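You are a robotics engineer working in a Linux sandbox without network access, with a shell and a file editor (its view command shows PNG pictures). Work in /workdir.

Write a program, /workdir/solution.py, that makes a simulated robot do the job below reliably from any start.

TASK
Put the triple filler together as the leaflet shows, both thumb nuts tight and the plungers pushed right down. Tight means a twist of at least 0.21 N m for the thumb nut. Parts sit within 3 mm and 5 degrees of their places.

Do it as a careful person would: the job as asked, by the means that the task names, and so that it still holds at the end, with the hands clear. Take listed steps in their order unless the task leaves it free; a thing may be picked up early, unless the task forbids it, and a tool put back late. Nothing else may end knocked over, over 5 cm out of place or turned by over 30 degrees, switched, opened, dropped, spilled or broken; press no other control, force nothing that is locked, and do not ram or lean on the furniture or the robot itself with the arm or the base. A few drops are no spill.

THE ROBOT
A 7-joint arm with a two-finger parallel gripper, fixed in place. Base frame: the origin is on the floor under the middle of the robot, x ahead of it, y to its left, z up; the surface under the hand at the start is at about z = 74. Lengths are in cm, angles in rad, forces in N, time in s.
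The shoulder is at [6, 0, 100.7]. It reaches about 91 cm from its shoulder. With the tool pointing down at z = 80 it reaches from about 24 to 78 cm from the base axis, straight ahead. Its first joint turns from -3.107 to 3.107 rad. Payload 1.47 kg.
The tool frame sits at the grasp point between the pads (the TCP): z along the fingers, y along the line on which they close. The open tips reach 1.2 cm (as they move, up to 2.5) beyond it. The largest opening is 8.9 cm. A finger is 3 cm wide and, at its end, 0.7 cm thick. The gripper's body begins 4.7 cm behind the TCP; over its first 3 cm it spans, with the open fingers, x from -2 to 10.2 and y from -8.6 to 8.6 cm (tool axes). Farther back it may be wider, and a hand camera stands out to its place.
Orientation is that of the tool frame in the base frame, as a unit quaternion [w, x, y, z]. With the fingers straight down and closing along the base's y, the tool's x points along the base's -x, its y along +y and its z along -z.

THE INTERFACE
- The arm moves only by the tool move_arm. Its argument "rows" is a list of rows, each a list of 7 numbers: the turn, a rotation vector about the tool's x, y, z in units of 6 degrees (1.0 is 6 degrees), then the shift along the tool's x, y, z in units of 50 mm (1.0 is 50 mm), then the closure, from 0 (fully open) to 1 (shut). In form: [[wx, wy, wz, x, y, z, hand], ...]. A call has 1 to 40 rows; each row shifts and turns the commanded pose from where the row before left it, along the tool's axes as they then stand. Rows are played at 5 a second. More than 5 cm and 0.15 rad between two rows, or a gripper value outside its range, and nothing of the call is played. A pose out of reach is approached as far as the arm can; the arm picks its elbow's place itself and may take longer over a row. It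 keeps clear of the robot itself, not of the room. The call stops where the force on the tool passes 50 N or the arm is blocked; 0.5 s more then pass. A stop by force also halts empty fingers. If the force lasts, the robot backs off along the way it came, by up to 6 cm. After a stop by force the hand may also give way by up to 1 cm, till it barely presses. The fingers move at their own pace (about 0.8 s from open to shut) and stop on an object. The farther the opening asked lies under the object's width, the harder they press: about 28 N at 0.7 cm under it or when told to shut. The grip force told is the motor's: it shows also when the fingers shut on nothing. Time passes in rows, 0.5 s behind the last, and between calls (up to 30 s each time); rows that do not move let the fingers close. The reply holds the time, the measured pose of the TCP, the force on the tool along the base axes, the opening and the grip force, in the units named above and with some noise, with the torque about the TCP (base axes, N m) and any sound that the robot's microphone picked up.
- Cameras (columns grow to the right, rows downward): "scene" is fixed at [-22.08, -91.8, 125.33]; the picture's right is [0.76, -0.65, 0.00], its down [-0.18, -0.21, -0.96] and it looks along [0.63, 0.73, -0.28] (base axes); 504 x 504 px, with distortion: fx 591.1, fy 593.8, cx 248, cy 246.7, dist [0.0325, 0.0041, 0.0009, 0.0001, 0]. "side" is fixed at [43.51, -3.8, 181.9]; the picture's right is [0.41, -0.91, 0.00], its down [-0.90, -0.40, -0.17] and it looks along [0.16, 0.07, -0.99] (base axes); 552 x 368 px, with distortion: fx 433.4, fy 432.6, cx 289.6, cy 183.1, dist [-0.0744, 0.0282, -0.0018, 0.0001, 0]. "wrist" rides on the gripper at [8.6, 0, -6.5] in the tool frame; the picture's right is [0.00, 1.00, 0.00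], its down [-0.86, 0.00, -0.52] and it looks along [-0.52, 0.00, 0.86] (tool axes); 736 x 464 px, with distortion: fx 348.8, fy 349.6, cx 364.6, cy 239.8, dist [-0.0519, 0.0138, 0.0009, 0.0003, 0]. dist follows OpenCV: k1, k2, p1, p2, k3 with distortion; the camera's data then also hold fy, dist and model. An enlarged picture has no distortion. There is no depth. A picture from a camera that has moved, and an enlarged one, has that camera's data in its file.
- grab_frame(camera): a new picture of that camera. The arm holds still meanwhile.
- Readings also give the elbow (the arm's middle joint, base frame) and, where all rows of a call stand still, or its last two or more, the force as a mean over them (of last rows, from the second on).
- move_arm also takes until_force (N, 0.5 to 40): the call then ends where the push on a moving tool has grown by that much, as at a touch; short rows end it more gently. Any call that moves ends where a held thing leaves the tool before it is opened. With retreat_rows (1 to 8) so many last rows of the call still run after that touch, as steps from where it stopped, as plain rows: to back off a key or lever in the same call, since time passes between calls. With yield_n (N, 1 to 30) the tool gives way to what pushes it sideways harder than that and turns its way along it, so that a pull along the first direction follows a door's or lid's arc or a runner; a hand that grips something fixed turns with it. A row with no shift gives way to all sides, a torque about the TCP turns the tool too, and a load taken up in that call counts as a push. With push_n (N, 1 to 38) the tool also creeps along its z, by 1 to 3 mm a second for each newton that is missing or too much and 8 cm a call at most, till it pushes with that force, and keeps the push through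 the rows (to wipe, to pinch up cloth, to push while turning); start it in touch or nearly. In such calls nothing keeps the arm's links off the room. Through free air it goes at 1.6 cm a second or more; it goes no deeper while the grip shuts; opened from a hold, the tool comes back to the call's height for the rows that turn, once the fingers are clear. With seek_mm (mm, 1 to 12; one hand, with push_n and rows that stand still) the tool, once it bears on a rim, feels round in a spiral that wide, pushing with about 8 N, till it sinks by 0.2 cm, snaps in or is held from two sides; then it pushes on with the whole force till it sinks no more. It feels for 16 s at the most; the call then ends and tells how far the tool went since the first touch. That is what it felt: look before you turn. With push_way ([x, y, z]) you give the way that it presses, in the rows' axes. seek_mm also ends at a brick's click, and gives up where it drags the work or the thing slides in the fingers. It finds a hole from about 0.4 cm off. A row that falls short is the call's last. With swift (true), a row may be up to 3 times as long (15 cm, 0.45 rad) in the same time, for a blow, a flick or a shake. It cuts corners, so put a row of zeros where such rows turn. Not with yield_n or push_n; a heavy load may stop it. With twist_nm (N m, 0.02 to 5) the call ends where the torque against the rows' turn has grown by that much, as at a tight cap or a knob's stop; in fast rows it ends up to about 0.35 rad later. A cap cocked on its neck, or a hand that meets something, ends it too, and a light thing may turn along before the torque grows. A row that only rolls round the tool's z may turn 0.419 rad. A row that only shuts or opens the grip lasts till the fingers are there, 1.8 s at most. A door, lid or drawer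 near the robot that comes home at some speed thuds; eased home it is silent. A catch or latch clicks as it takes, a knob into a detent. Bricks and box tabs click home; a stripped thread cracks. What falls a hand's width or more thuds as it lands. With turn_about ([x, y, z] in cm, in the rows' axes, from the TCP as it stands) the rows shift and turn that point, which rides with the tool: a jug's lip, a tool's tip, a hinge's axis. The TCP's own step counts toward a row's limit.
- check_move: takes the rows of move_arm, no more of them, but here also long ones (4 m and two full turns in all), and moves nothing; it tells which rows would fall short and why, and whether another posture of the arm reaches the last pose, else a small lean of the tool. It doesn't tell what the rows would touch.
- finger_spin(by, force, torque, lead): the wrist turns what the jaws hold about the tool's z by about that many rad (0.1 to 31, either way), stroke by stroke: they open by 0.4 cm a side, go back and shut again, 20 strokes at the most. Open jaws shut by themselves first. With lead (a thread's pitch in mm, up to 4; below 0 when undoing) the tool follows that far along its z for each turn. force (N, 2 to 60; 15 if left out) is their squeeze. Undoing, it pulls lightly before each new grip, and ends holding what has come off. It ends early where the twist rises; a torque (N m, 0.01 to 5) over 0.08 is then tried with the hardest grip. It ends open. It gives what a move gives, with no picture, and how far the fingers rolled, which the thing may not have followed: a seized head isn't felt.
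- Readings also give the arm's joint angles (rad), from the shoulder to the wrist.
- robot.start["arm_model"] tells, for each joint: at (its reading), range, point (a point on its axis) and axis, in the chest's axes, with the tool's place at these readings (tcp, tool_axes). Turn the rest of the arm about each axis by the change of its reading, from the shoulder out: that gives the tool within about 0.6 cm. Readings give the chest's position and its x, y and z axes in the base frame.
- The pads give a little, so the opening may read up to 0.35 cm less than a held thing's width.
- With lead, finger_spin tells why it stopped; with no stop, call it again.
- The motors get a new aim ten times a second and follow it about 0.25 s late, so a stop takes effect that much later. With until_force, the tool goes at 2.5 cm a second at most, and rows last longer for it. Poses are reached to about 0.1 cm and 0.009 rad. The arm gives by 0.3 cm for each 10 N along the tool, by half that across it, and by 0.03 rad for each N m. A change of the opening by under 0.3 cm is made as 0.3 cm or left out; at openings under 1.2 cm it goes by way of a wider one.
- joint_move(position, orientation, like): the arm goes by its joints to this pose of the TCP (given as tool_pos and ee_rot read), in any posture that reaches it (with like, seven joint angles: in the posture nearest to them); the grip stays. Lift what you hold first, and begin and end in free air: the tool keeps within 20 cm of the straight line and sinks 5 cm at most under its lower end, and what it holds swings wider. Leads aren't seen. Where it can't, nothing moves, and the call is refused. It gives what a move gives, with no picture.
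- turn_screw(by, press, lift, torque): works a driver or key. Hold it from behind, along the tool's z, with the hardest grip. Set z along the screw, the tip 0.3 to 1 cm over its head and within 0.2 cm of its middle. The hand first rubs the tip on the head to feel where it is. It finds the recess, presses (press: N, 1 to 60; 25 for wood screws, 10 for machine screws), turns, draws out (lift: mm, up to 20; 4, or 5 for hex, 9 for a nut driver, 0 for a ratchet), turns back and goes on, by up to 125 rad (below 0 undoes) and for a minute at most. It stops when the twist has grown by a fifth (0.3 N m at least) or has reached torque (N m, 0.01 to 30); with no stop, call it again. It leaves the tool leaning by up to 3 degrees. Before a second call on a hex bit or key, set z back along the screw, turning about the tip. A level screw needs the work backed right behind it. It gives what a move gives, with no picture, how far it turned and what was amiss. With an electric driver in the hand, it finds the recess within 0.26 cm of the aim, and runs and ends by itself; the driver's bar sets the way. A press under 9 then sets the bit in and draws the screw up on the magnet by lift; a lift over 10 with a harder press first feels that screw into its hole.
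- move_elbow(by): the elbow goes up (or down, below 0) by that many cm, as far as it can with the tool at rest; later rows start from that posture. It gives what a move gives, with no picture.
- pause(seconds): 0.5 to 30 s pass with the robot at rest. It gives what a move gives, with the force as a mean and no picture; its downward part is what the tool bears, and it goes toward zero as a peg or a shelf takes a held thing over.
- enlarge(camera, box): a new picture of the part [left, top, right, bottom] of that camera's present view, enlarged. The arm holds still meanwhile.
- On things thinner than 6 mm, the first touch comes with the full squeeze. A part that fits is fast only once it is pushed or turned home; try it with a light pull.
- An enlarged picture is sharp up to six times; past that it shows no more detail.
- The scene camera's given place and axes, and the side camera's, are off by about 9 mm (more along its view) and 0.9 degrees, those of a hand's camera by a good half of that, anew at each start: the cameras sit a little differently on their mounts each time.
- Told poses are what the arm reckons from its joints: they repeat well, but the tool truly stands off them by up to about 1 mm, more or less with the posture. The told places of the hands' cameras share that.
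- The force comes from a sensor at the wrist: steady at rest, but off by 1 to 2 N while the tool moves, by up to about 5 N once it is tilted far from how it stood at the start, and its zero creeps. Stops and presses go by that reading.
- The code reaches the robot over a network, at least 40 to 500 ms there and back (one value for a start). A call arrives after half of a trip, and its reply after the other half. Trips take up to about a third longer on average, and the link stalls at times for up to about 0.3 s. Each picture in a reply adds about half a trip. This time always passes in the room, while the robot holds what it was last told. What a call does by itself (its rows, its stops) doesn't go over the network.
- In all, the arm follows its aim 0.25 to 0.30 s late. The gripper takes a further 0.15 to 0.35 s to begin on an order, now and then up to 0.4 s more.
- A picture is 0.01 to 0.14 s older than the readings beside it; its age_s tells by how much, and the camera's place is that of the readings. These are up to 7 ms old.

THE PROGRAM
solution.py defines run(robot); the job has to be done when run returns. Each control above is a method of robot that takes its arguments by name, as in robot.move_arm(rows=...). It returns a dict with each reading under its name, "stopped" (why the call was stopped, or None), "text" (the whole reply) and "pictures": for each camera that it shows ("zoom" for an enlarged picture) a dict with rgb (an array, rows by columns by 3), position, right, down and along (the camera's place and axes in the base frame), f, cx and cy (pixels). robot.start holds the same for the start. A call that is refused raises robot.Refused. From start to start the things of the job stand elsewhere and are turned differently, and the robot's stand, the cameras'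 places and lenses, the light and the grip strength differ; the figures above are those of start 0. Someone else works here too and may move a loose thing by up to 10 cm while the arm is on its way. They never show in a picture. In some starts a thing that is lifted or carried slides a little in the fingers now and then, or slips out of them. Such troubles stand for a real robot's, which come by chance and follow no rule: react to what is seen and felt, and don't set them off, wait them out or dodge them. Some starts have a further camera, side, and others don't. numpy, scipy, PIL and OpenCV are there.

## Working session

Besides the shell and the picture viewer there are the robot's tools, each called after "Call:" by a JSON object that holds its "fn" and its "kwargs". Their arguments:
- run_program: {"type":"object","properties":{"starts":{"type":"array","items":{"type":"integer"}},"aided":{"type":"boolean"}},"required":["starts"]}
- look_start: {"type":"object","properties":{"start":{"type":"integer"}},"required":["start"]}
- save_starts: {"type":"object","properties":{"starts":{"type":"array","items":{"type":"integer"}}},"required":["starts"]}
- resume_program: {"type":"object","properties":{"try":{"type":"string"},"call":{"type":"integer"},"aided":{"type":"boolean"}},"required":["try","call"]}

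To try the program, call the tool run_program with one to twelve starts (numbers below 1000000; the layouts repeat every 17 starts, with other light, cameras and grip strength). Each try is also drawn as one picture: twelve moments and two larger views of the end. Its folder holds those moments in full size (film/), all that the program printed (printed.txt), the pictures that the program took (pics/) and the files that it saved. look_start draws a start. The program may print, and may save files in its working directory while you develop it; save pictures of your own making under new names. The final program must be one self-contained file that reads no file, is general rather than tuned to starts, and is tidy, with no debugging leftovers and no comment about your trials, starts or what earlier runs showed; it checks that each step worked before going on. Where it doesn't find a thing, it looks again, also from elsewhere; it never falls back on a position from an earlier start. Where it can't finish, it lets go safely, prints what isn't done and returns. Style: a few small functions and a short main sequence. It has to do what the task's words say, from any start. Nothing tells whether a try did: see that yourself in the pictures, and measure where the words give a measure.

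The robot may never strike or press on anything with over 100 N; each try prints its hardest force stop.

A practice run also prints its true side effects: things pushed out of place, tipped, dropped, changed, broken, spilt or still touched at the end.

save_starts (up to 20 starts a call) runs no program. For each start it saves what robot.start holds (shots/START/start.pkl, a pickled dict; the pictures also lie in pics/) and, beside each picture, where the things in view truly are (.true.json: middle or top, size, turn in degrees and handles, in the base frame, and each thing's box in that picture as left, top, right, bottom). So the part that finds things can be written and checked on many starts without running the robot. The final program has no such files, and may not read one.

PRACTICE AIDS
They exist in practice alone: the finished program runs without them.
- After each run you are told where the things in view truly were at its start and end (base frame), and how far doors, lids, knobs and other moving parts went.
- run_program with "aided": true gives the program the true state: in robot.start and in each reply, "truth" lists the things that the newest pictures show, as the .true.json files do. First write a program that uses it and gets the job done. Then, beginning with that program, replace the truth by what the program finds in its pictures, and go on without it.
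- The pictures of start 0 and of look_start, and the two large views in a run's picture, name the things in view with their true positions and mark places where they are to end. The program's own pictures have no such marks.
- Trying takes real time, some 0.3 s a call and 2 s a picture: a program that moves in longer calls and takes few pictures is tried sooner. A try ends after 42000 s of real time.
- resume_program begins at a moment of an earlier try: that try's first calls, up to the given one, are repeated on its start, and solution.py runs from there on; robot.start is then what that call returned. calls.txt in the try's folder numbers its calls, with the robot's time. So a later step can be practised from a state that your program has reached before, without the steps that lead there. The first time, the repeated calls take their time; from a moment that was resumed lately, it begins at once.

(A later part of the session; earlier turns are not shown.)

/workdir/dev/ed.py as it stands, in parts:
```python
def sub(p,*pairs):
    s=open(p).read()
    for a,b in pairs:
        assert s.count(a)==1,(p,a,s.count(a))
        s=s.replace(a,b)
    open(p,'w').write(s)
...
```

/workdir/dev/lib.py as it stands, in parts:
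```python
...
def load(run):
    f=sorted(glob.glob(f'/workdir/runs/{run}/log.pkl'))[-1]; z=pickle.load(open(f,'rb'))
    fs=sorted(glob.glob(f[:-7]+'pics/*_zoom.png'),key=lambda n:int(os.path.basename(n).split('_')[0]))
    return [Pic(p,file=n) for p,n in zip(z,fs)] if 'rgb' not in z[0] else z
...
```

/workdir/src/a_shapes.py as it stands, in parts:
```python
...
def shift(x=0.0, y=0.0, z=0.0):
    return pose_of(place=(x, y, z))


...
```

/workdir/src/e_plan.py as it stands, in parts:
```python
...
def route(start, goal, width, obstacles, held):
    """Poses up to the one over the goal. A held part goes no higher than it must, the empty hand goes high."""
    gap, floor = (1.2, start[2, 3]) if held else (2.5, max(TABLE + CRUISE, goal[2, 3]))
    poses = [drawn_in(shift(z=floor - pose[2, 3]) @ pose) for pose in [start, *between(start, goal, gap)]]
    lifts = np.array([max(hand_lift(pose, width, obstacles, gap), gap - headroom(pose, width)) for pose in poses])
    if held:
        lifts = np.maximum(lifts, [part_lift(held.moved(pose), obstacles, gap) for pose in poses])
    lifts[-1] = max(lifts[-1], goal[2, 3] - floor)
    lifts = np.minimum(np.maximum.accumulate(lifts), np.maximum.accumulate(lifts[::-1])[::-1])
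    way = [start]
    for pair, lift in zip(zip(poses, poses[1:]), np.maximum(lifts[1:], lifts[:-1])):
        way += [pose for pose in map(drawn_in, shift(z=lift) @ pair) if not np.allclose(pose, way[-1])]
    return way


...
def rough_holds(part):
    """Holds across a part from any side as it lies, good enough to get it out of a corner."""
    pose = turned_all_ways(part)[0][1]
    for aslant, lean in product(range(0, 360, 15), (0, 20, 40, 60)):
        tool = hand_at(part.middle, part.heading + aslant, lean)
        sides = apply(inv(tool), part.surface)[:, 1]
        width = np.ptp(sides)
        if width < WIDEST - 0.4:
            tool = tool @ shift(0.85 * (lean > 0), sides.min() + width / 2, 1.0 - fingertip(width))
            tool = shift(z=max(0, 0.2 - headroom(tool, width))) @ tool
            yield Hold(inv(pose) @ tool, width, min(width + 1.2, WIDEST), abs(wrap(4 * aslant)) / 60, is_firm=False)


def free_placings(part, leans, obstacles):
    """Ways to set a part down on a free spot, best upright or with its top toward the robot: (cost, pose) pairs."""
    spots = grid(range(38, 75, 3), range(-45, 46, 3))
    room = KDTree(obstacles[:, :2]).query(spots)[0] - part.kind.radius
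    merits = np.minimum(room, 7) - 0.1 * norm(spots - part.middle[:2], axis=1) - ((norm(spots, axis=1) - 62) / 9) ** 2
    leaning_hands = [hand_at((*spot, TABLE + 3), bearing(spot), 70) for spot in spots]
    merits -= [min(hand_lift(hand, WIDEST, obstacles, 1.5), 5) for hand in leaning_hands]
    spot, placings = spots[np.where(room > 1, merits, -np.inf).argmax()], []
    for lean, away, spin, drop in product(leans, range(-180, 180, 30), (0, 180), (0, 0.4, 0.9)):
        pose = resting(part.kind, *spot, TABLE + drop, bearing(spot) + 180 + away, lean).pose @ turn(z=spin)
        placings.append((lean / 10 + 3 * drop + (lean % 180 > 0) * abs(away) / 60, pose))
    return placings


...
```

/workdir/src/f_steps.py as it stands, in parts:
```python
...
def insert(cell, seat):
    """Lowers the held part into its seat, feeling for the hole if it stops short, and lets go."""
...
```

```bash
cd /workdir && cat src/c_vision.py src/d_scene.py
```

```text
# ---------------------------------------------------------------- matching shapes to pictures

# How far a fit may be expected to move a pose: along x, y, z (cm) and about x, y, z (degrees).
LEVEL = (1, 1, 0, 0, 0, 10)
LOOSE = (1, 1, 1, 10, 10, 10)
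FIXED = (0, 0, 0, 0, 0, 0)
MOUNT_ERROR = (.6, .6, .6, .6, .6, .6)
OPPONENTS = np.float32([[1 / 3, 1 / 3, 1 / 3], [.7, 0, -.7], [-.35, .7, -.35]])


def in_steps(blur):
    """The nearest of a few widths, so that blurred pictures can be used again."""
    return 1.5 ** int(np.clip(round(np.log(blur) / np.log(1.5)), 1, 7))


def told_pose(picture):
    return np.r_[np.transpose([picture[key] for key in ('right', 'down', 'along', 'position')]), [[0, 0, 0, 1]]]


class View:
    """An undistorted picture of the wrist camera; mount is the camera's true pose in its told frame."""

    def __init__(self, picture, mount, tool, width):
        self.pose = told_pose(picture) @ mount
        self.f, self.centre = picture['f'], np.array([picture['cx'], picture['cy']])
        self.rgb = np.uint8(picture['rgb'])
        self.free = np.pad(np.ones(np.subtract(self.rgb.shape[:2], 6), np.uint8), 3)
        for (low, high), side in product(hand_boxes(width)[:4], (-1, 1)):
            corners = grid(*zip(low - 0.1, high + (0.2, 0.3, 0.1))) * (1, side, 1)
            cv2.fillConvexPoly(self.free, cv2.convexHull(np.int32(self.project(apply(tool, corners)))), 0)

    def project(self, points):
        local = apply(inv(self.pose), points)
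        return self.centre + self.f * local[..., :2] / np.maximum(local[..., 2:], 0.5)

    def scale(self, point):
        """Pixels to a cm at that point."""
        return self.f / max(apply(inv(self.pose), point)[2], 0.5)

    def pick(self, image, pixels):
        column, row = np.moveaxis(np.clip(pixels + 0.5, 0, np.subtract(image.shape[1::-1], 1)).astype(int), -1, 0)
        return image[row, column]

    def shows(self, points):
        return self.pick(self.free, self.project(points)) > 0

    def colours(self):
        return cv2.transform(cv2.LUT(self.rgb, np.log(np.arange(256, dtype=np.float32) + 30)), OPPONENTS)

    @lru_cache(10)
    def smoothed(self, blur):
        return cv2.GaussianBlur(self.colours(), (0, 0), blur)

    @lru_cache(20)
    def grain(self, blur):
        """Each pixel's edge direction as a complex number with the angle doubled; soft shadows count little."""
        square = 0
        for colour in cv2.split(self.colours()):
            sharp, soft = (cv2.GaussianBlur(colour, (0, 0), blur * share) for share in (0.35, 1))
            down, right = np.gradient(sharp - 0.9 * soft)
            square += (right + 1j * down) ** 2
        real, imaginary, size = (cv2.GaussianBlur(np.float32(part), (0, 0), blur * 0.45)
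                                 for part in (square.real, square.imag, abs(square)))
        faint = 5 * np.quantile(size, 0.3) + (0.015 / blur) ** 2 + 0.1 * cv2.GaussianBlur(size, (0, 0), blur * 3)
        return np.complex64((real + 1j * imaginary) / (size + faint))

    def is_blank(self, points, radius):
        """Which points are seen to have next to no edges round them."""
        shown = self.shows(points)
        if not shown.any():
            return shown
        scale = self.scale(points[shown].mean(axis=0))
        busy = (abs(self.grain(in_steps(0.2 * scale))) > 0.3) | (self.free == 0)
        share = cv2.blur(np.float32(busy), (int(1.4 * radius * scale) + 1,) * 2)
        return shown & (self.pick(share, self.project(points)) < 0.03)

    def outline(self, thing, others=(), coarse=False):
        """The edges of a thing that no other hides: points, their tangents, and which are thin lines."""
        eye = self.pose[:3, 3]
        cell = 2 ** round(np.log2(norm(eye - thing.middle) / (6 if coarse else 40)))
        edges = thing.kind.outline(tuple((apply(inv(thing.pose), eye) // cell + 0.5) * cell), coarse)
        points = apply(thing.pose, edges[:, :3])
        seen = np.ones(len(points), bool)
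        for other in others:
            aside = norm(np.cross(other.middle - eye, unit(thing.middle - eye)))
            if other is not thing and aside < other.kind.radius + thing.kind.radius:
                seen &= ~other.kind.hides(apply(inv(other.pose), points), apply(inv(other.pose), eye))
        return points[seen], edges[seen, 3:6] @ thing.pose[:3, :3].T, edges[seen, 6] > 0

    def strike_out(self, thing):
        """Masks the outline of a thing, and all of the leaflet, so that its edges aren't taken for those of another."""
        if self.shows(thing.surface).any():
            points, tangents, _ = self.outline(thing)
            dashes = np.int32(self.project(points[:, None] + tangents[:, None] * [[-0.25], [0.25]]) + 0.5)
            cv2.polylines(self.free, dashes, False, 0, 2)
            if thing.kind is LEAFLET:
                cv2.fillConvexPoly(self.free, cv2.convexHull(np.vstack(dashes)), 0)

    def normals(self, points, tangents):
        return unit((self.project(points + 0.01 * tangents) - self.project(points)) @ [[0, 1], [-1, 0]])

    def agreement(self, thing, offsets, tolerance, others=()):
        """For each offset of the thing: the outline's points that edges bear out, and those in sight, as shares."""
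        points, tangents, _ = self.outline(thing, others, coarse=True)
        expected = np.complex64(self.normals(points, tangents) @ [1, -1j]) ** 2
        lens = np.array([[self.f, 0, self.centre[0] + 0.5], [0, self.f, self.centre[1] + 0.5], [0, 0, 1]]) @ self.pose[:3, :3].T
        u, v, depth = np.float32(lens @ (points - self.pose[:3, 3]).T)[:, None] + np.float32(lens @ offsets.T)[..., None]
        rows, columns = self.free.shape
        index = np.clip(v / depth, 0, rows - 1).astype(int) * columns + np.clip(u / depth, 0, columns - 1).astype(int)
        grain = self.grain(in_steps(tolerance * self.scale(thing.middle) / 1.5))
        free = self.free.take(index)
        return np.array([((grain.take(index) * free) @ expected).real, free.sum(axis=1)]) / max(len(points), 1)

    def matches(self, thing, others, reach):
        """Edges near the outline: rows of point (thing's frame), normal of the edge's plane of sight, weight."""
        points, tangents, thin = self.outline(thing, others)
        pixels, normals = self.project(points), self.normals(points, tangents)
        span = max(2.5, reach * self.scale(thing.middle))
        steps = np.linspace(-span, span, 21)
        blur = in_steps(span / 3.3) / 2.1
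        image = self.smoothed(blur)

        def sample(across, along=0.0):
            spots = pixels[:, None] + normals[:, None] * (steps[:, None] + across) + along * normals[:, None, ::-1] * (1, -1)
            return cv2.remap(image, np.float32(spots), None, cv2.INTER_LINEAR, borderMode=cv2.BORDER_REPLICATE)

        if len(points) == 0:
            return np.zeros((0, 7))
        before, here, after = sample(-blur), sample(0), sample(blur)
        strength = np.where(thin[:, None], 2 * (before + after - 2 * here)[..., 0], norm(after - before, axis=2))
        askew = norm(sample(0, blur) - sample(0, -blur), axis=2)[:, 1:-1]
        left, middle, right = strength[:, :-2], strength[:, 1:-1], strength[:, 2:]
        plain = np.maximum(middle - 2 * askew, 0) * (middle > left) * (middle >= right)
        plain = plain / (plain + 0.03)
        best = np.arange(len(points)), (plain * np.exp(-2 * (steps[1:-1] / span) ** 2)).argmax(axis=1)
        peak = (left - right)[best] / np.minimum(2 * (left + right - 2 * middle)[best], -1e-6)
        found = pixels + normals * (steps[1:-1][best[1]] + np.clip(peak, -1, 1) * span / 10)[:, None]
        planes = np.c_[normals, -((found - self.centre) * normals).sum(axis=1) / self.f]
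        clear = np.all([self.pick(self.free, found + side * normals) for side in (-3, 0, 3)], axis=0)
        return np.c_[apply(inv(thing.pose), points), planes, plain[best]][clear]


class Camera:
    """The wrist camera."""

    def __init__(self, arm):
        picture = arm.call('grab_frame', camera='wrist')['pictures']['wrist']
        self.arm, self.mount, self.on_tool = arm, np.eye(4), inv(arm.pose) @ told_pose(picture)
        self.f, self.centre = picture['f'], np.array([picture['cx'], picture['cy']])
        self.size = np.array(picture['rgb'].shape[1::-1])

    def shoot(self, *boxes):
        """Views of parts of the picture, whose corners are given as shares of its size."""
        self.arm.call('pause', seconds=0.5)
        replies = [self.arm.call('enlarge', camera='wrist', box=(np.clip(box, 0, 1) * self.size).ravel().tolist())
                   for box in boxes]
        return [View(reply['pictures']['zoom'], self.mount, self.arm.pose, self.arm.width) for reply in replies]

    def wide(self):
        return self.shoot([(0, 0), (1, 1)])

    def quarters(self):
        return self.shoot(*([corner, corner + 0.52] for corner in grid((0, 0.48), (0, 0.48))))

    def close_up(self, thing, margin):
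        local = apply(inv(self.arm.pose @ self.on_tool @ self.mount), thing.surface)
        reach = [(local[:, :2] + side * margin) / np.maximum(local[:, 2:], 1) for side in (-1, 1)]
        shares = np.clip((self.centre + self.f * np.vstack(reach)) / self.size, 0, 1)
        return self.shoot([shares.min(axis=0) - 0.03, shares.max(axis=0) + 0.03])


def adjust(thing, sightings, spreads, freedom, axes=np.eye(4), mount_freedom=FIXED):
    """Moves the thing, and turns the camera in its mount, till the outline lies on the (view, matches) given."""
    freedom, total = np.r_[freedom, mount_freedom], np.zeros(12)
    pivot = shift(*thing.middle - axes[:3, 3]) @ axes
    for spread in spreads:
        pose = pivot @ pose_of(total[:3], total[3:6]) @ inv(pivot) @ thing.pose
        mount = pose_of(total[6:9], total[9:])
        normal, gradient = np.eye(12), total / (freedom + 1e-9)
        for view, matches in sightings:
            camera, planes = view.pose @ mount, matches[:, 3:6]
            seen, about = apply(inv(camera) @ pose, matches[:, :3]), apply(inv(pivot) @ pose, matches[:, :3])
            ways = planes @ (inv(pivot) @ camera)[:3, :3].T
            slopes = np.c_[ways, np.radians(np.cross(about, ways)), -planes, -np.radians(np.cross(seen, planes))] * freedom
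            misses = (planes * seen).sum(axis=1)
            weights = matches[:, 6] / (1 + (misses / spread) ** 2) ** 2 / (2 * spreads[-1]) ** 2
            normal += slopes.T * weights @ slopes
            gradient += slopes.T * weights @ misses
        total -= freedom * np.linalg.solve(normal, gradient)
    return pivot @ pose_of(total[:3], total[3:6]) @ inv(pivot) @ thing.pose, pose_of(total[6:9], total[9:])


def fit(thing, views, others=(), freedom=LEVEL, axes=np.eye(4), reaches=(.4, .3, .2, .12, .08), in_sight=0.7):
    """A copy of the thing that lies on the edges near it, and the share of its outline that they bear out."""
    others = [other for other in others if other is not thing]
    views = [view for view in views if view.shows(thing.surface).any()] or views[:1]
    for reach in reaches:
        sightings = [(view, view.matches(thing, others, reach)) for view in views]
        thing = Thing(thing.kind, adjust(thing, sightings, np.geomspace(2 * reach, reach / 2, 4), freedom, axes)[0])
    support = [matches[:, 6] / (1 + ((apply(inv(view.pose) @ thing.pose, matches[:, :3]) * matches[:, 3:6]).sum(axis=1)
                                     / max(0.06, 1 / view.scale(thing.middle))) ** 4) for view, matches in sightings]
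    return thing, np.hstack(support).sum() / max(len(np.hstack(support)), in_sight * len(thing.kind.outline()))


def best_offset(thing, views, offsets, tolerance, others=()):
    """The thing shifted by the offset that agrees best with the views: (agreement, thing)."""
    views = [view for view in views if view.shows(thing.middle + offsets).any()] or views[:1]
    borne_out, in_sight = sum(view.agreement(thing, offsets, tolerance, others) for view in views)
    scores = borne_out / np.maximum(in_sight + 0.1, 0.8)
    return scores.max(), thing.moved(shift(*offsets[scores.argmax()]))


def scan(kind, views, spots, tolerance, leans=(0,), headings=(), others=()):
    """The likeliest ways for a thing to lie on the spots, the best first: (agreement, thing)."""
    found = []
    spots = spots[~np.any([view.is_blank(spots + min(kind.height / 2, 2) * UP, min(kind.radius, 6)) for view in views], axis=0)]
    patches = np.unique(spots // (tolerance * 24, tolerance * 24, 0.1), axis=0, return_inverse=True)[1]
    for patch, lean in product(range(patches.max() + 1 if len(spots) else 0), leans):
        here = spots[patches == patch]
        all_round = np.arange(0, 360 if kind.is_round and not kind.reversible else 180, 100 * tolerance / kind.radius)
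        for heading in headings or ([0] if kind.is_round and lean % 180 == 0 else all_round):
            thing = resting(kind, *here.mean(axis=0), heading, lean)
            found.append(best_offset(thing, views, here - here.mean(axis=0), tolerance, others))
    return sorted(found, key=lambda pair: -pair[0])


def calibrate(stand, views):
    """Finds how the camera truly sits on its mount from views of the stand: (the stand's pose, mount)."""
    sightings = []
    for view in views:
        around = grid(spaced(-2.4, 2.4, 0.2), spaced(-2.4, 2.4, 0.2), (-1, 0, 1))
        seen, support = fit(best_offset(stand, [view], around, 0.25)[1], [view], freedom=LOOSE)
        if support > 0.4 and view.shows(seen.surface).mean() > 0.6:
            sightings.append((view, view.matches(seen, (), 0.08)))
    return adjust(stand, sightings, np.geomspace(3, 0.06, 10), LEVEL, mount_freedom=MOUNT_ERROR)


# ---------------------------------------------------------------- finding things

SURE, LIKELY = 0.75, 0.55       # likeness: the share of an outline that edges bear out, over what is usual


def best_first(pairs):
    return sorted(pairs, key=lambda pair: -pair[0])


def is_shown(thing, views):
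    return np.any([view.shows(thing.surface) for view in views], axis=0).mean() > 0.6


def is_printed_all_over(thing, views):
    points = thing.surface
    return sum(view.is_blank(points, 3).sum() for view in views) < 0.025 * sum(view.shows(points).sum() for view in views)


def blue_end_up(plunger, views):
    """The plunger, turned end for end if that puts its cap where the pictures are bluer."""
    ends = apply(plunger.pose, np.outer((0.7, 7.7), UP))
    redness = sum((view.pick(view.smoothed(2), view.project(ends))[:, 1] for view in views if view.shows(ends).all()),
                  np.zeros(2))
    return plunger if redness[1] <= redness[0] else Thing(PLUNGER, plunger.pose @ shift(z=PLUNGER.height) @ turn(y=180))


def settled(thing, views, others):
    """The thing fitted as it rests on a level top, or askew if that fits clearly better: (likeness, thing)."""
    kind, others = thing.kind, [other for other in others if other is not thing]
    if kind is PLUNGER:
        thing = blue_end_up(thing, views)
    level, support = fit(thing, views, others, reaches=(.4, .25, .15, .08) if kind.is_round else (1, .6, .3, .15, .08))
    if kind.grips and support > 0.3 * kind.plain:
        askew, better = fit(level, views, others, LOOSE)
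        if better > 1.15 * support and askew.surface[:, 2].min() > TABLE - 0.2:
            level, support = askew, better / 1.15
    return support / kind.plain, level


def tumbled(thing, views, others):
    """The best match among tilted copies of a thing, for one that is propped on another: (likeness, thing)."""
    half = np.ptp(thing.kind.surface, axis=0) / 2
    tilts = grid(range(-3, 4), range(-3, 4), [0]) * 35 / [norm(half[1:]), norm(half[::2]), 1]
    around = grid(spaced(-1.2, 1.2, 0.3), spaced(-1.2, 1.2, 0.3), spaced(-1, 2, 0.3))
    copies = [Thing(thing.kind, thing.pose @ pose_of(half[2] * UP, tilt) @ shift(z=-half[2])) for tilt in tilts]
    ranked = best_first(best_offset(tilted, views, around, 0.3) for tilted in copies)
    return best_first(settled(tilted, views, others) for _, tilted in ranked[:4])[0]


def candidates(kind, views, spots, others, leans=(0,), headings=()):
    """Things of the kind that may lie on the spots beside the others: (likeness, thing), the best first."""
    picked = []
    for agreement, thing in scan(kind, views, spots, kind.tolerance, leans, headings):
        if len(picked) < (10 if kind.is_round else 5) and agreement > 0.12 and not any(map(thing.overlaps, others)):
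            if sum(norm(thing.middle - other.middle) < 2 for other in picked) < min(len(leans), 3):
                picked.append(thing)
    return best_first(settled(thing, views, others) for thing in picked)


def table_spots(kind, things=(), near=24):
    """Spots on the table that the things leave bare."""
    spots = grid(spaced(near, 104, kind.tolerance), spaced(-58, 58, kind.tolerance), [TABLE])
    for thing in things:
        spots = spots[KDTree(thing.surface[:, :2]).query(spots[:, :2], distance_upper_bound=0.6)[0] > 0.6]
    return spots


def top_spots(kind, things):
    """Spots on the flat tops of the things."""
    return np.vstack([apply(thing.pose, piece.top(kind.tolerance) + piece.offset) for thing in things if thing.lean < 2
                      for piece in thing.kind.pieces if isinstance(piece, Block)])


def as_held(part, tool, views):
    """The part where it is in the fingers, in which it may have slid or swung: (likeness, part)."""
    _, support = fit(part, views, freedom=(.03, .03, .03, .3, .3, .3), reaches=(.1, .08))
    pads = tool @ shift(z=1.4)
    slides = grid(spaced(-1.8, 1.8, 0.12), [0], spaced(-1.2, 2.4, 0.12)) @ tool[:3, :3].T
    swung = [part.moved(pads @ turn(y=by) @ inv(pads)) for by in spaced(-36, 36, 15 / part.kind.radius)]
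    ranked = best_first(best_offset(each, views, slides, 0.12) for each in swung)
    slid, better = max((fit(each, views, (), (1, .1, 1, 1, 10, 1), tool) for _, each in [(0, part), *ranked[:8]]),
                       key=lambda pair: pair[1])
    return (better / part.kind.plain, slid) if better > 1.15 * support else (support / part.kind.plain, part)


class Scene:
    """What is known of the table: the stand, the heights of the parts seated on it, and the loose things."""

    def __init__(self, stand):
        self.stand, self.seated, self.fastened, self.loose = stand, {}, set(), []

    def part_at(self, seat, height):
        return Thing(seat.kind, self.stand.pose @ shift(seat.x, 0, height))

    def filler(self, but=None):
        return [self.stand, *(self.part_at(*pair) for pair in self.seated.items() if pair[0] is not but)]

    @property
    def things(self):
        return self.filler() + self.loose

    def obstacles(self, but=None):
        return np.vstack([thing.surface for thing in self.filler(but) + self.loose if thing is not but])

    def all_of(self, kind):
        return [thing for thing in self.loose if thing.kind is kind]

    def lacks(self, kind):
        return sum(thing.kind is kind for thing in self.things) < kind.count

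    def find_stand(self, views, others=()):
        """The stand fitted anew with the parts on it, searched for round its place if need be: (likeness, stand)."""
        pieces = [piece.at(seat.x, height) for seat, height in self.seated.items() for piece in seat.kind.pieces]
        whole = Thing(replace(STAND, pieces=STAND.pieces + pieces), self.stand.pose)
        found = [fit(whole, views, others, in_sight=0.3)[::-1]]
        if found[0][0] < 0.9 * STAND.plain:
            spots = whole.pose[:3, 3] + grid(spaced(-12, 12, 0.4), spaced(-12, 12, 0.4), [0])
            ranked = scan(whole.kind, views, spots, 0.4, headings=list(whole.heading + spaced(-45, 45, 3)), others=others)
            found += [fit(thing, views, others, reaches=(.8, .5, .3, .15, .08))[::-1] for _, thing in ranked[:4]]
        support, whole = best_first(found)[0]
        return support / STAND.plain, Thing(STAND, whole.pose)

    def check_seat(self, seat, views):
        """Notes whether a part sits in the seat, and how high, if the views show the place."""
        part, others = self.part_at(seat, seat.home), self.filler(but=seat)
        if not is_shown(part, views):
            return
        raised = best_offset(part, views, grid((-.15, 0, .15), (-.15, 0, .15), spaced(0, seat.slack, 0.1)), 0.15, others)[1]
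        support, part = best_first(fit(guess, views, others, (.1, .1, .3, .5, .5, .5), reaches=(.25, .15, .1, .08))[::-1]
                                   for guess in (part, raised))[0]
        upright = part.lean < 5 and norm(part.middle - self.part_at(seat, part.foot).middle) < 0.3
        least = LIKELY if self.seated.pop(seat, None) else SURE
        if support > least * seat.kind.plain and upright and -0.4 < part.foot - seat.home < seat.slack:
            self.seated[seat] = part.foot if part.foot > seat.home + 0.3 else seat.home

    def check_open_seats(self, views):
        """Checks the seats that are ready for their parts and have no other part over them."""
        for index, seat in reversed(list(enumerate(SEATS))):
            stacked = [other for other in SEATS if other is not seat and (other.x == seat.x or PLATE in (other.kind, seat.kind))]
            if seat not in self.fastened and all((other in self.seated) == (SEATS.index(other) < index) for other in stacked):
                self.check_seat(seat, views)

    def admit(self, found, least, views):
        for likeness, thing in best_first(found):
            if likeness > least and self.lacks(thing.kind) and not any(map(thing.overlaps, self.things)):
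                self.loose.append(thing)
                for view in views:
                    view.strike_out(thing)

    def search_upright(self, kind, views, _):
        if kind is LEAFLET:
            found = candidates(kind, views, table_spots(kind, near=76), (), kind.rests, range(-16, 17, 2))
            return [pair for pair in found if is_printed_all_over(pair[1], views)]
        if kind is PLATE_REST:
            hidden = [resting(kind, *plate.middle[:2], TABLE, plate.heading) for plate in self.all_of(PLATE)
                      if abs(plate.middle[2] - TABLE - 1.9) < 0.2]
            if hidden:
                return [(1, hidden[0])]
        spots = table_spots(kind, self.things) + PLATE_REST.height * UP * (kind is PLATE)
        racked = [Thing(kind, rack.pose @ shift(*hole)) for rack in self.all_of(RACK) for hole in RACK_HOLES if kind is PLUNGER]
        return candidates(kind, views, spots, self.things) + [settled(thing, views, self.things) for thing in racked]

    def search_fallen(self, kind, views, _):
        return candidates(kind, views, table_spots(kind, self.things), self.things, kind.rests)

    def search_tops(self, kind, views, _):
        return candidates(kind, views, top_spots(kind, self.things), self.things, kind.rests)

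    def search_propped(self, kind, views, found):
        vague = [thing for _, thing in best_first(found) if thing.kind is kind and not any(map(thing.overlaps, self.things))]
        return [tumbled(thing, views, self.things) for thing in vague[:4]]

    def take_stock(self, views):
        """Checks that the loose things are where they were, and searches ever more widely for those that aren't."""
        found = [settled(thing, views, self.things) for thing in self.loose if is_shown(thing, views)]
        self.loose = [thing for thing in self.loose if not is_shown(thing, views)]
        for view, thing in product(views, self.things):
            view.strike_out(thing)
        self.admit(found, SURE, views)
        searches = [*product([self.search_upright], (RACK, LEAFLET, *PARTS, PLATE_REST)),
                    *product([self.search_fallen, self.search_tops, self.search_propped], PARTS)]
        for search, kind in searches:
            if self.lacks(kind):
                found += search(kind, views, found)
                self.admit(found, SURE, views)
        self.admit(found, LIKELY, views)
        self.found = found
```

```bash
cd /workdir && cat dev/harness.py dev/mc.py dev/lib.py dev/ed.py dev/s.sh dev/v.py; ls runs | tail -30
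```

```text
# ---- development harness
import pickle as _pickle, time as _time, traceback as _tb
NAMES={'filler stand':STAND,'filler nozzle':NOZZLE,'filler barrel':BARREL,'filler plunger':PLUNGER,'clamp plate':PLATE,'thumb nut':NUT,'filler rack':RACK,'plate rest':PLATE_REST,'leaflet':LEAFLET}
def from_truth(t):
    k=NAMES[t['name']]; x,y,_=t['centre']
    if k is LEAFLET: return Thing(k,shift(x,y,74)@turn(z=t['yaw']+90)@shift(-9.7)@turn(y=30))
    return resting(k,x,y,t['foot_top_z'][0],t['yaw'],t['tilt'])
_LOG=[]; _PICS=[]
def note(*a):
    _LOG.append('# '+' '.join(str(np.round(x,2)) if isinstance(x,(float,np.ndarray)) else str(x) for x in a))
class Spy:
    STD=('time','tool_pos','ee_rot','contact_force','ft_torque','gripper_width','grasp_force','joint angles','elbow','chest position','chest axes',"joints allow a turn about the tool's z of")
    def __init__(s,r): s._r=r; s.start=r.start; s.Refused=r.Refused; s.n=0; s.last=r.start
    def __getattr__(s,name):
        def call(**k):
            brief={a:(len(b) if a=='rows' else np.round(b,2).tolist() if not isinstance(b,str) else b) for a,b in k.items() if a not in ('like','orientation','push_way','position')}
            try: r=getattr(s._r,name)(**k)
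            except Exception as e:
                _LOG.append(f'{s.n} {name} {brief} REFUSED {e}'); raise
            s.n+=1
            line=f'{s.n} {name} {brief}'
            if 'tool_pos' in r and name not in ('grab_frame',):
                s.last=r
                line+=f" t{r['time']} p{r['tool_pos']} F{r['contact_force']} T{r['ft_torque']} w{r['gripper_width']} g{r['grasp_force']} "+' | '.join(l for l in r['text'].split('\n') if l.split(':')[0] not in s.STD)
            for c,p in r.get('pictures',{}).items():
                if c=='zoom':
                    p=dict(p); del p['rgb']; p.update(n=s.n,truth=r.get('truth'),read={q:s.last[q] for q in ('tool_pos','ee_rot','gripper_width','joint angles','contact_force')},tag=str(s.n))
                    p['tool']=(np.array(s.last['tool_pos']),Rotation.from_quat(np.roll(s.last['ee_rot'],-1)).as_matrix()); p['width']=s.last['gripper_width']
                    line+=f' pic{len(_PICS)}'; _PICS.append(p)
            _LOG.append(line)
            return r
        return call
_run=run
def run(robot):
    t0=_time.process_time()
    try: _run(Spy(robot))
    except Exception: print(_tb.format_exc()[-900:])
    finally:
        open('log.txt','w').write('\n'.join(_LOG)+'\n'); _pickle.dump(_PICS,open('log.pkl','wb'))
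        print('cpu %.0f s, %d pics, %d MB'%(_time.process_time()-t0,len(_PICS),__import__('resource').getrusage(0).ru_maxrss/1000))
def _fmt(x):
    if isinstance(x,Thing): return '%s%s l%.1f h%.1f'%(x.kind.name[-6:],np.round(x.middle,2).tolist(),x.lean,x.heading)
    if isinstance(x,Seat): return 'seat(%s %g)'%(x.kind.name[-6:],x.x)
    if isinstance(x,Hold): return 'hold(c%.1f l%.0f%s)'%(x.cost,angle(x.pose[:3,2],-UP),'' if x.is_firm else ' rough')
    if isinstance(x,np.ndarray) and x.shape==(4,4): return str(np.round(to_terms(x),1).tolist())
    if isinstance(x,tuple): return ' '.join(map(_fmt,x))
    if isinstance(x,(bool,int,np.bool_)): return str(x)
    if isinstance(x,(float,np.floating)): return '%.2f'%x
    return ''
def _trace(owner,name,after=None,before=False):
    f=owner[name] if isinstance(owner,dict) else getattr(owner,name)
    def g(*a,**k):
        if before: note('>>>',name,_fmt(a))
        try: r=f(*a,**k)
        except Setback as e: note('!!!',name,e,after(*a) if after else ''); raise
        if not before or r is not None: note(name,_fmt(a),'->',_fmt(r),after(*a) if after else '')
        return r
    owner.__setitem__(name,g) if isinstance(owner,dict) else setattr(owner,name,g)
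_FITS=[]; _fit=fit
def fit(*a,**k):
    r=_fit(*a,**k); _FITS.append(r); del _FITS[:-6]; return r
def _last(n): return lambda *a:'fits '+' '.join('%.2f'%(q/t.kind.plain) for t,q in _FITS[-n:] if t.kind.name==_FITS[-1][0].kind.name)
_G=globals()
for _n in ('pick','insert','set_down','screw','draw_nearer'): _trace(_G,_n,before=True)
_trace(_G,'as_held',_last(5)); _trace(Cell,'look_again',_last(4))
_trace(Scene,'find_stand',_last(5))
_trace(Scene,'check_seat',lambda s,seat,*a:'%s foot %.2f off %.2f lean %.1f %s'%(s.seated.get(seat),_FITS[-1][0].foot,norm((_FITS[-1][0].middle-s.part_at(seat,0).middle)[:2]),_FITS[-1][0].lean,_last(1)()))
_admit=Scene.admit; _Q={}
def _adm(s,found,*a):
    _Q.update({id(t):l for l,t in found}); return _admit(s,found,*a)
Scene.admit=_adm
_trace(Scene,'take_stock',lambda s,*a:'; '.join('%s %d,%d,%.1f l%d q%.2f'%(t.kind.name[-4:],*t.middle[:2].round(),t.foot,t.lean,_Q[id(t)]) for t in s.loose)+' LACKS '+','.join(k.name for k in NAMES.values() if s.lacks(k)))
_shoot=Camera.shoot
def _sh(s,*b):
    r=_shoot(s,*b)
    for p in _PICS[-len(b):]: p['mount']=s.mount
    return r
Camera.shoot=_sh
from lib import *
LEAF={0:(94.2,1,-91),1:(91.1,9,-92)}
def sample(seed):
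    rng=np.random.default_rng(seed); s=int(rng.integers(17)); sc,arm=layout(s)
    if not sc.all_of(LEAFLET): sc.loose.append(from_truth({'name':'leaflet','centre':[94.2,sc.stand.middle[1],0],'yaw':-90}))
    if not sc.all_of(PLATE_REST): p=sc.all_of(PLATE)[0]; sc.loose.append(resting(PLATE_REST,*p.middle[:2],74,p.heading))
    i=int(rng.integers(12))
    for seat in SEATS[:i+1]:
        part=min(sc.all_of(seat.kind),key=lambda p:norm(p.middle-sc.stand.middle)); sc.loose.remove(part)
        if seat is not SEATS[i]: sc.seated[seat]=seat.home
    k=seat.kind; obst=KDTree(sc.obstacles())
    while True:
        u=rng.random(); xy=(part.middle*(1-u)+u*sc.part_at(seat,0).middle)[:2]+rng.normal(0,6,2)
        lean=rng.choice([l for l in k.rests if not (k in (NOZZLE,PLUNGER) and l==0)])
        on=(abs(apply(inv(sc.stand.pose),(*xy,74))[:2])<(11.7,5.2)).all()
        t=resting(k,*xy,74+1.2*on,rng.uniform(0,360),lean)
        if not any(o.kind.contains(apply(inv(o.pose),t.surface+.05*UP)).any() for o in sc.things) and t.middle[0]<84: break
    sc.loose.append(t); return s,sc,arm,seat,t
def play(seed,verbose=False):
    s,sc,arm,seat,t=sample(seed); cell=types.SimpleNamespace(scene=sc,arm=arm); out=[]; t0=time.time()
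    desc='%d L%d %s x%g at %s on stand %s l%.0f h%.0f'%(seed,s,t.kind.name,seat.x,t.middle.round(1),apply(inv(sc.stand.pose),t.middle)[:2].round(1),t.lean,wrap(t.heading-sc.stand.heading))
    # other parts of the kind go first
    for other in [o for o in sc.all_of(seat.kind) if o is not t]:
        sc.loose.remove(other); sc.seated[seat]=seat.home; seat=SEATS[SEATS.index(seat)+1]
    for n in range(6):
        try: part,hold,tool,stop=choose_move(cell,seat)
        except Setback: return 'FAIL-noplan %s %s %.0fs'%(desc,out,time.time()-t0)
        if not stop: return 'ok %s %s %.0fs'%(desc,out,time.time()-t0)
        sc.loose.remove(part); cell.hold=hold; cell.held=part
        part=Thing(part.kind,goal_for(cell,stop)); part.pose=shift(z=74-part.surface[:,2].min())@part.pose; sc.loose.append(part)
        out.append('%s%s l%.0f'%('' if hold.is_firm else 'R',part.middle[:2].round(),part.lean))
    return 'FAIL-loop %s %s %.0fs'%(desc,out,time.time()-t0)
if __name__=='__main__':
    for seed in eval(sys.argv[1]): print(play(seed),flush=True)
import pickle,json,time,types,sys,glob
sys.path.insert(0,'/workdir/dev')
from sheet import sheet
import os
exec(''.join(open(f).read() for f in sorted(glob.glob('/workdir/src/[a-z]_*.py'))))
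exec(open('/workdir/dev/harness.py').read().split('_LOG=[]')[0])
np.set_printoptions(precision=2,suppress=True,linewidth=200)
def tool_of(p):
    T=np.eye(4); T[:3,3],T[:3,:3]=p['tool']; return T
def view_of(p,mount=np.eye(4)):
    v=View(p,mount,tool_of(p),p['width']); v.rgb=p['rgb']; return v
def things_of(p): return [from_truth(t) for t in p['truth'] if t['name'] in NAMES]
class Pic(dict):
    def __missing__(s,k):
        if k=='rgb': return cv2.imread(s['file'])[:,:,::-1].copy()
        raise KeyError(k)
def load(run):
    f=sorted(glob.glob(f'/workdir/runs/{run}/log.pkl'))[-1]; z=pickle.load(open(f,'rb'))
    fs=sorted(glob.glob(f[:-7]+'pics/*_zoom.png'),key=lambda n:int(os.path.basename(n).split('_')[0]))
    return [Pic(p,file=n) for p,n in zip(z,fs)] if 'rgb' not in z[0] else z
def draw(v,things,others=(),k=1,mask=True,col=(255,0,0)):
    im=cv2.resize(v.rgb,None,fx=k,fy=k,interpolation=cv2.INTER_CUBIC)
    if mask:
        cs,_=cv2.findContours(cv2.resize(v.free,None,fx=k,fy=k),cv2.RETR_LIST,cv2.CHAIN_APPROX_NONE); cv2.drawContours(im,cs,-1,(0,160,0),1)
    for t in things:
        P,_,th=v.outline(t,others)
        for q,h in zip(v.project(P),th):
            if abs(q).max()<5000: cv2.circle(im,tuple(np.int32(((q+.5)*k-.5)*16)),16,(255,0,255) if h else col,-1,cv2.LINE_AA,4)
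    return im
SHORT={k.name[-6:].strip():k for k in NAMES.values()}
TH=r'([a-z ]{6})\[([-\d., e]+)\] l([-\d.]+) h([-\d.]+)'
def parse_things(line):
    out=[]
    for n,m,l,h in re.findall(TH,line):
        k=SHORT[n.strip()]; out.append(Thing(k,shift(*eval(m))@turn(z=float(h))@turn(y=float(l))@shift(z=-k.height/2)))
    return out
def events(run):
    """(line, last picture, seated dict)"""
    z=load(run); pic=None; seated={}; lastidx=-1
    for line in open(f'/workdir/runs/{run}/log.txt'):
        m=re.search(r' pic(\d+)',line)
        if m: pic=int(m[1])
        if line[0]=='#':
            yield line,z,pic,dict(seated)
            m=re.match(r'# (check_seat|screw)\s+seat\((.{6}) (\S+)\).*?->\s+(\S+)',line)
            if m:
                seat=[s for s in SEATS if s.kind is SHORT[m[2].strip()] and s.x==float(m[3])][0]
                if m[1]=='screw': seated[seat]=seat.home
                elif m[4]=='None': seated.pop(seat,None)
                else: seated[seat]=float(m[4])
def layout(s):
    th={}
    for f in glob.glob(f'/workdir/shots/{s}/**/*.true.json',recursive=True):
        j=json.load(open(f)); j=j['things'] if isinstance(j,dict) and 'things' in j else j
        for t in j:
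            if t['name'] in NAMES: th[t['name'],tuple(t['centre'])]=from_truth(t)
    th=list(th.values()); sc=Scene([t for t in th if t.kind is STAND][0]); sc.loose=[t for t in th if t.kind is not STAND]
    return sc,Arm(types.SimpleNamespace(start=pickle.load(open(f'/workdir/shots/{s}/start.pkl','rb'))))
def sub(p,*pairs):
    s=open(p).read()
    for a,b in pairs:
        assert s.count(a)==1,(p,a,s.count(a))
        s=s.replace(a,b)
    open(p,'w').write(s)
def cut(p,a,b,new):
    s=open(p).read(); i=s.index(a); j=s.index(b,i) if b else len(s)
    open(p,'w').write(s[:i]+new+s[j:])
#!/bin/bash
# s.sh run fromcall tocall [cols]
a=$(grep -n "^$2 " runs/$1/log.txt | head -1 | cut -d: -f1); b=$(grep -n "^$3 " runs/$1/log.txt | head -1 | cut -d: -f1)
sed -n "${a},${b:-9999}p" runs/$1/log.txt | grep -v 'pause' | sed -e "s/'//g" -e 's/move_arm //' -e 's/, /,/g' -e 's/mean force: \[[^]]*\]//' -e 's/{camera.*}//' -e 's/ T\[[^]]*\]//' -e 's/the force on the tool changed.*/touch/' -e 's/until_force: /uf/' -e 's/rows: //' | grep -v 'joint_move' | awk '/enlarge/{if(last)next; last=1; print; next}{last=0; print}' | cut -c1-${4:-190}
# v.py run call,call.. : draw truth outlines over the pictures
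from lib import *
z=load(sys.argv[1]); ns=eval('['+sys.argv[2]+']')
ims=[];tags=[]
for p in z:
    if p['n'] in ns:
        v=view_of(p,p['mount']); th=things_of(p) if p.get('truth') and len(sys.argv)<6 else []
        ims.append(draw(v,th,th)); tags.append(p['n'])
sheet(ims,'pics/z.png',int(sys.argv[3]) if len(sys.argv)>3 else 1,float(sys.argv[4]) if len(sys.argv)>4 else None,tags)
014_start2
014_start8
014_start9
015_start11
016_start11
017_start11
018_start11
019_start11
020_start13
020_start14
020_start15
020_start16
020_start17
020_start18
020_start20
020_start22
020_start25
020_start28
020_start3
020_start32
021_start13
021_start14
021_start15
021_start16
021_start17
021_start18
021_start20
021_start22
021_start25
021_start28
```

```bash
cd /workdir && export OMP_NUM_THREADS=1 OPENBLAS_NUM_THREADS=1 && python3 - <<'E'
import sys; sys.path.insert(0,'dev')
from ed import *
sub('src/e_plan.py',
("lean / 10 + 3 * drop","lean / 5 + 3 * drop"),
("product(range(0, 360, 15), (0, 20, 40, 60))","product(range(0, 360, 15), (-30, -15, 0, 15, 30, 45, 60))"),
("shift(0.85 * (lean > 0), sides","shift(0.85 * np.sign(lean), sides"))
E
cd dev; (timeout 550 python3 mc.py '[114,154,219,278,299,313,96,212]' > /tmp/a.txt &) ; timeout 550 python3 mc.py '[259,225,226,191,242,184,87,152,295]'; sleep 5; cat /tmp/a.txt
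```

```text
FAIL-noplan 259 L3 thumb nut x-9.85 at [70.1  8.5 74.8] on stand [-6.   6.8] l180 h36 [] 11s
FAIL-noplan 225 L14 thumb nut x-9.85 at [58.7 -9.6 76. ] on stand [-1.8  4.8] l180 h111 [] 14s
FAIL-noplan 226 L15 thumb nut x9.85 at [ 44.1 -15.5  76.6] on stand [9.7 4.1] l90 h-141 [] 19s
FAIL-noplan 191 L1 plunger x5 at [59.3  5.7 76.6] on stand [-1.   4.9] l90 h-10 [] 12s
FAIL-noplan 242 L12 nozzle x0 at [67.3 -8.1 76.5] on stand [3.1 3.8] l62 h-40 [] 8s
FAIL-noplan 184 L6 nozzle x-5 at [58.6  8.6 76.5] on stand [-9.  -4.8] l62 h173 [] 8s
ok 87 L10 clamp plate x0 at [ 78.3 -23.9  74.3] on stand [-31.2  -3.7] l0 h-48 ['R[ 50. -36.] l0'] 2s
FAIL-noplan 152 L11 nozzle x5 at [72.3 23.4 76. ] on stand [-23.4   8.8] l180 h14 [] 6s
FAIL-noplan 295 L3 nozzle x0 at [82.8 15.8 76. ] on stand [-13.7  19.2] l180 h-153 [] 4s
ok 114 L2 thumb nut x9.85 at [66.3 20.6 74.8] on stand [-16.8   1.8] l180 h-38 ['[50. 12.] l180', '[50. 12.] l90', '[50. 12.] l90'] 23s
ok 154 L5 thumb nut x-9.85 at [ 64.9 -18.4  74.8] on stand [-13.5  -9.5] l180 h-25 ['[ 53. -33.] l90', '[ 53. -33.] l90'] 19s
ok 219 L2 thumb nut x9.85 at [75.7 30.2 74.8] on stand [-26.4  11.2] l180 h24 ['[41. 45.] l180', '[41. 45.] l90'] 13s
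ok 278 L8 thumb nut x9.85 at [ 68.5 -19.7  74.8] on stand [ -9.1 -15.1] l180 h-92 ['[ 53. -36.] l90', '[ 53. -36.] l90'] 17s
```

```bash
cd /workdir && export OMP_NUM_THREADS=1 OPENBLAS_NUM_THREADS=1 && python3 - <<'E'
import sys; sys.path.insert(0,'dev')
from ed import *
sub('src/e_plan.py',
("    lifts = np.minimum(np.maximum.accumulate(lifts), np.maximum.accumulate(lifts[::-1])[::-1])\n",
 "    lifts = [min(lifts[:index + 8].max(), lifts[index:].max()) for index in range(len(lifts))]\n"),
('A held part goes no higher than it must, the empty hand goes high.','They rise well ahead of obstacles, with a held part no higher than they must.'))
E
cat /tmp/a.txt | tail -4; python3 - <<'E'
import pickle
s=pickle.load(open('/workdir/shots/0/start.pkl','rb')); print(s['arm_model']['range'])
E
grep -h -B1 '!!!' runs/02[01]*/log.txt | grep -v '^--' | cut -c1-260 | head -80
```

```text
ok 154 L5 thumb nut x-9.85 at [ 64.9 -18.4  74.8] on stand [-13.5  -9.5] l180 h-25 ['[ 53. -33.] l90', '[ 53. -33.] l90'] 19s
ok 219 L2 thumb nut x9.85 at [75.7 30.2 74.8] on stand [-26.4  11.2] l180 h24 ['[41. 45.] l180', '[41. 45.] l90'] 13s
ok 278 L8 thumb nut x9.85 at [ 68.5 -19.7  74.8] on stand [ -9.1 -15.1] l180 h-92 ['[ 53. -36.] l90', '[ 53. -36.] l90'] 17s
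ok 299 L13 thumb nut x9.85 at [ 64.4 -21.9  74.8] on stand [-11.4  17.7] l180 h16 ['[ 62. -18.] l90', '[ 62. -18.] l90'] 18s
[[-3.05433, 3.05433], [-2.02458, 2.05949], [-3.05433, 3.05433], [-0.05236, 3.15905], [-3.05433, 3.05433], [-1.65806, 3.10669], [-3.05433, 3.05433]]
# check_seat  seat(lunger 0)  ->  None foot 8.28 off 0.02 lean 0.2 fits 0.32
# !!! insert the plunger was not seen in its seat 
228 move_arm {'rows': 34, 'until_force': 6.0} t508.9 p[72.94, -7.78, 81.09] F[-0.8, 0.6, -0.4] T[-0.1, -0.14, -0.02] w0.0 g21.7 stopped in row 10: the held thing left the tool; the commanded pose is now the measured one
# !!! insert stopped in row 10: the held thing left the tool 
258 move_arm {'rows': 27, 'until_force': 6.0} t554.2 p[69.88, -10.21, 82.51] F[-0.6, 0.2, -0.1] T[-0.03, -0.12, -0.01] w0.0 g22.0 stopped in row 11: the held thing left the tool; the commanded pose is now the measured one
# !!! insert stopped in row 11: the held thing left the tool 
364 move_arm {'rows': 40, 'until_force': 6.0} t1291.9 p[51.92, 11.89, 88.54] F[-0.8, -0.3, -1.4] T[0.04, -0.15, 0.0] w0.0 g12.2 stopped in row 24: the held thing left the tool; the commanded pose is now the measured one
# !!! insert stopped in row 24: the held thing left the tool 
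396 move_arm {'rows': 9, 'until_force': 6.0} t1387.0 p[50.64, 4.14, 98.24] F[-1.1, -0.1, -2.0] T[0.01, -0.13, 0.02] w2.56 g22.8 out of reach, approached as far as the arm can: row 2 (row 2: joint 5, 6 at its end (1 is at the shoulder); short by 0.8 cm and 0.07
# !!! insert the arm fell short of a pose 
398 move_arm {'rows': 31, 'until_force': 6.0} t1389.8 p[50.68, 4.04, 98.52] F[-1.0, -0.2, -1.9] T[0.02, -0.12, 0.01] w2.56 g22.5 out of reach, approached as far as the arm can: row 3 (row 3: joint 5, 6 at its end (1 is at the shoulder); short by 0.9 cm and 0.0
# !!! set_down the arm fell short of a pose 
400 move_arm {'rows': 30, 'until_force': 6.0} t1394.2 p[49.58, 3.93, 101.62] F[-0.4, -0.2, -1.7] T[0.01, -0.07, 0.01] w2.56 g23.0 out of reach, approached as far as the arm can: row 2 (row 2: joint 5, 6 at its end (1 is at the shoulder); short by 0.8 cm and 0.
# !!! set_down the arm fell short of a pose 
402 move_arm {'rows': 33, 'until_force': 6.0} t1398.5 p[48.45, 3.85, 104.72] F[-1.1, -0.1, -1.9] T[0.01, -0.18, 0.02] w2.56 g22.7 out of reach, approached as far as the arm can: row 2 (row 2: joint 5, 6 at its end (1 is at the shoulder); short by 0.7 cm and 0.
# !!! set_down the arm fell short of a pose 
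404 move_arm {'rows': 36, 'until_force': 6.0} t1402.7 p[47.34, 3.7, 107.51] F[-1.1, -0.2, -2.2] T[0.03, -0.17, 0.03] w2.56 g23.0 out of reach, approached as far as the arm can: row 2 (row 2: joint 5, 6 at its end (1 is at the shoulder); short by 0.7 cm and 0.0
# !!! set_down the arm fell short of a pose 
406 move_arm {'rows': 38, 'until_force': 6.0} t1405.0 p[47.34, 3.63, 107.81] F[-0.9, -0.2, -1.7] T[0.02, -0.14, 0.02] w2.56 g22.6 out of reach, approached as far as the arm can: row 2 (row 2: joint 5, 6 at its end (1 is at the shoulder); short by 0.7 cm and 0.
# !!! set_down the arm fell short of a pose 
408 move_arm {'rows': 38, 'until_force': 6.0} t1407.6 p[47.26, 3.47, 108.19] F[-0.7, -0.3, -1.7] T[0.03, -0.11, 0.02] w2.56 g22.8 out of reach, approached as far as the arm can: row 2 (row 2: joint 5, 6 at its end (1 is at the shoulder); short by 0.7 cm and 0.
# !!! set_down the arm fell short of a pose 
410 move_arm {'rows': 38, 'until_force': 6.0} t1410.2 p[47.19, 3.32, 108.62] F[-0.8, 0.0, -2.0] T[-0.02, -0.13, 0.02] w2.56 g23.2 out of reach, approached as far as the arm can: row 2 (row 2: joint 5, 6 at its end (1 is at the shoulder); short by 0.7 cm and 0.
# !!! set_down the arm fell short of a pose 
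412 move_arm {'rows': 38, 'until_force': 6.0} t1412.8 p[47.29, 3.14, 108.87] F[-0.8, -0.2, -2.1] T[0.0, -0.14, 0.02] w2.56 g22.5 out of reach, approached as far as the arm can: row 2 (row 2: joint 5, 6 at its end (1 is at the shoulder); short by 0.5 cm and 0.0
# !!! set_down the arm fell short of a pose 
414 move_arm {'rows': 38, 'until_force': 6.0} t1415.5 p[47.38, 2.94, 109.1] F[-0.6, -0.4, -1.9] T[0.03, -0.1, 0.02] w2.56 g23.1 out of reach, approached as far as the arm can: row 2 (row 2: joint 5, 6 at its end (1 is at the shoulder); short by 0.5 cm and 0.01
# !!! set_down the arm fell short of a pose 
416 move_arm {'rows': 38, 'until_force': 6.0} t1418.1 p[47.44, 2.75, 109.34] F[-0.6, 0.2, -2.4] T[-0.06, -0.1, 0.03] w2.56 g23.3 out of reach, approached as far as the arm can: row 2 (row 2: joint 5, 6 at its end (1 is at the shoulder); short by 0.5 cm and 0.0
# !!! set_down the arm fell short of a pose 
418 move_arm {'rows': 38, 'until_force': 6.0} t1420.7 p[47.49, 2.58, 109.61] F[-1.0, 0.0, -1.6] T[-0.02, -0.18, 0.01] w2.56 g23.1 out of reach, approached as far as the arm can: row 2 (row 2: joint 5, 6 at its end (1 is at the shoulder); short by 0.5 cm and 0.
# !!! set_down the arm fell short of a pose 
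420 move_arm {'rows': 39, 'until_force': 6.0} t1423.3 p[47.5, 2.4, 109.92] F[-1.3, -0.1, -2.1] T[-0.01, -0.22, 0.03] w2.56 g22.6 out of reach, approached as far as the arm can: row 2 (row 2: joint 5, 6, 7 at its end (1 is at the shoulder); short by 0.5 cm and 
# !!! set_down the arm fell short of a pose 
422 move_arm {'rows': 39, 'until_force': 6.0} t1426.0 p[47.57, 2.32, 110.14] F[-0.8, -0.1, -2.1] T[-0.02, -0.14, 0.02] w2.56 g22.8 out of reach, approached as far as the arm can: row 2 (row 2: joint 5, 6, 7 at its end (1 is at the shoulder); short by 0.5 cm an
# !!! set_down the arm fell short of a pose 
424 move_arm {'rows': 40, 'until_force': 6.0} t1428.6 p[47.64, 2.08, 110.41] F[-1.2, -0.1, -1.8] T[0.0, -0.19, 0.02] w2.56 g22.8 out of reach, approached as far as the arm can: row 2 (row 2: joint 5, 6, 7 at its end (1 is at the shoulder); short by 0.5 cm and 
# !!! set_down the arm fell short of a pose 
223 move_arm {'rows': 40, 'until_force': 6.0} t522.4 p[70.04, -6.44, 78.99] F[0.1, 0.3, 0.7] T[-0.04, 0.02, 0.0] w0.0 g22.1 stopped in row 12: the held thing left the tool; the commanded pose is now the measured one
# !!! insert stopped in row 12: the held thing left the tool 
63 enlarge {'camera': 'wrist', 'box': [256.36, 183.55, 476.11, 385.67]} pic23
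# !!! look_again the nozzle is not where it was fits 0.71 1.18 0.08 0.08
# !!! pick the nozzle is not where it was 
250 move_arm {'rows': 36, 'until_force': 6.0} t640.2 p[68.48, -13.71, 78.06] F[0.2, -0.1, -0.1] T[0.02, 0.03, -0.01] w0.0 g22.6 stopped in row 8: the held thing left the tool; the commanded pose is now the measured one
# !!! insert stopped in row 8: the held thing left the tool 
390 move_arm {'rows': 40, 'until_force': 6.0} t1274.8 p[59.95, 2.23, 96.43] F[0.4, -0.8, 0.3] T[0.11, 0.08, -0.01] w0.0 g15.5 heard: thud | stopped in row 27: the held thing left the tool; the commanded pose is now the measured one
# !!! insert stopped in row 27: the held thing left the tool 
350 move_arm {'rows': 3} t1273.6 p[64.4, -4.73, 96.15] F[1.3, -0.8, -0.5] T[0.1, 0.19, -0.05] w2.56 g28.1 
# !!! insert the plunger would not go in 
```

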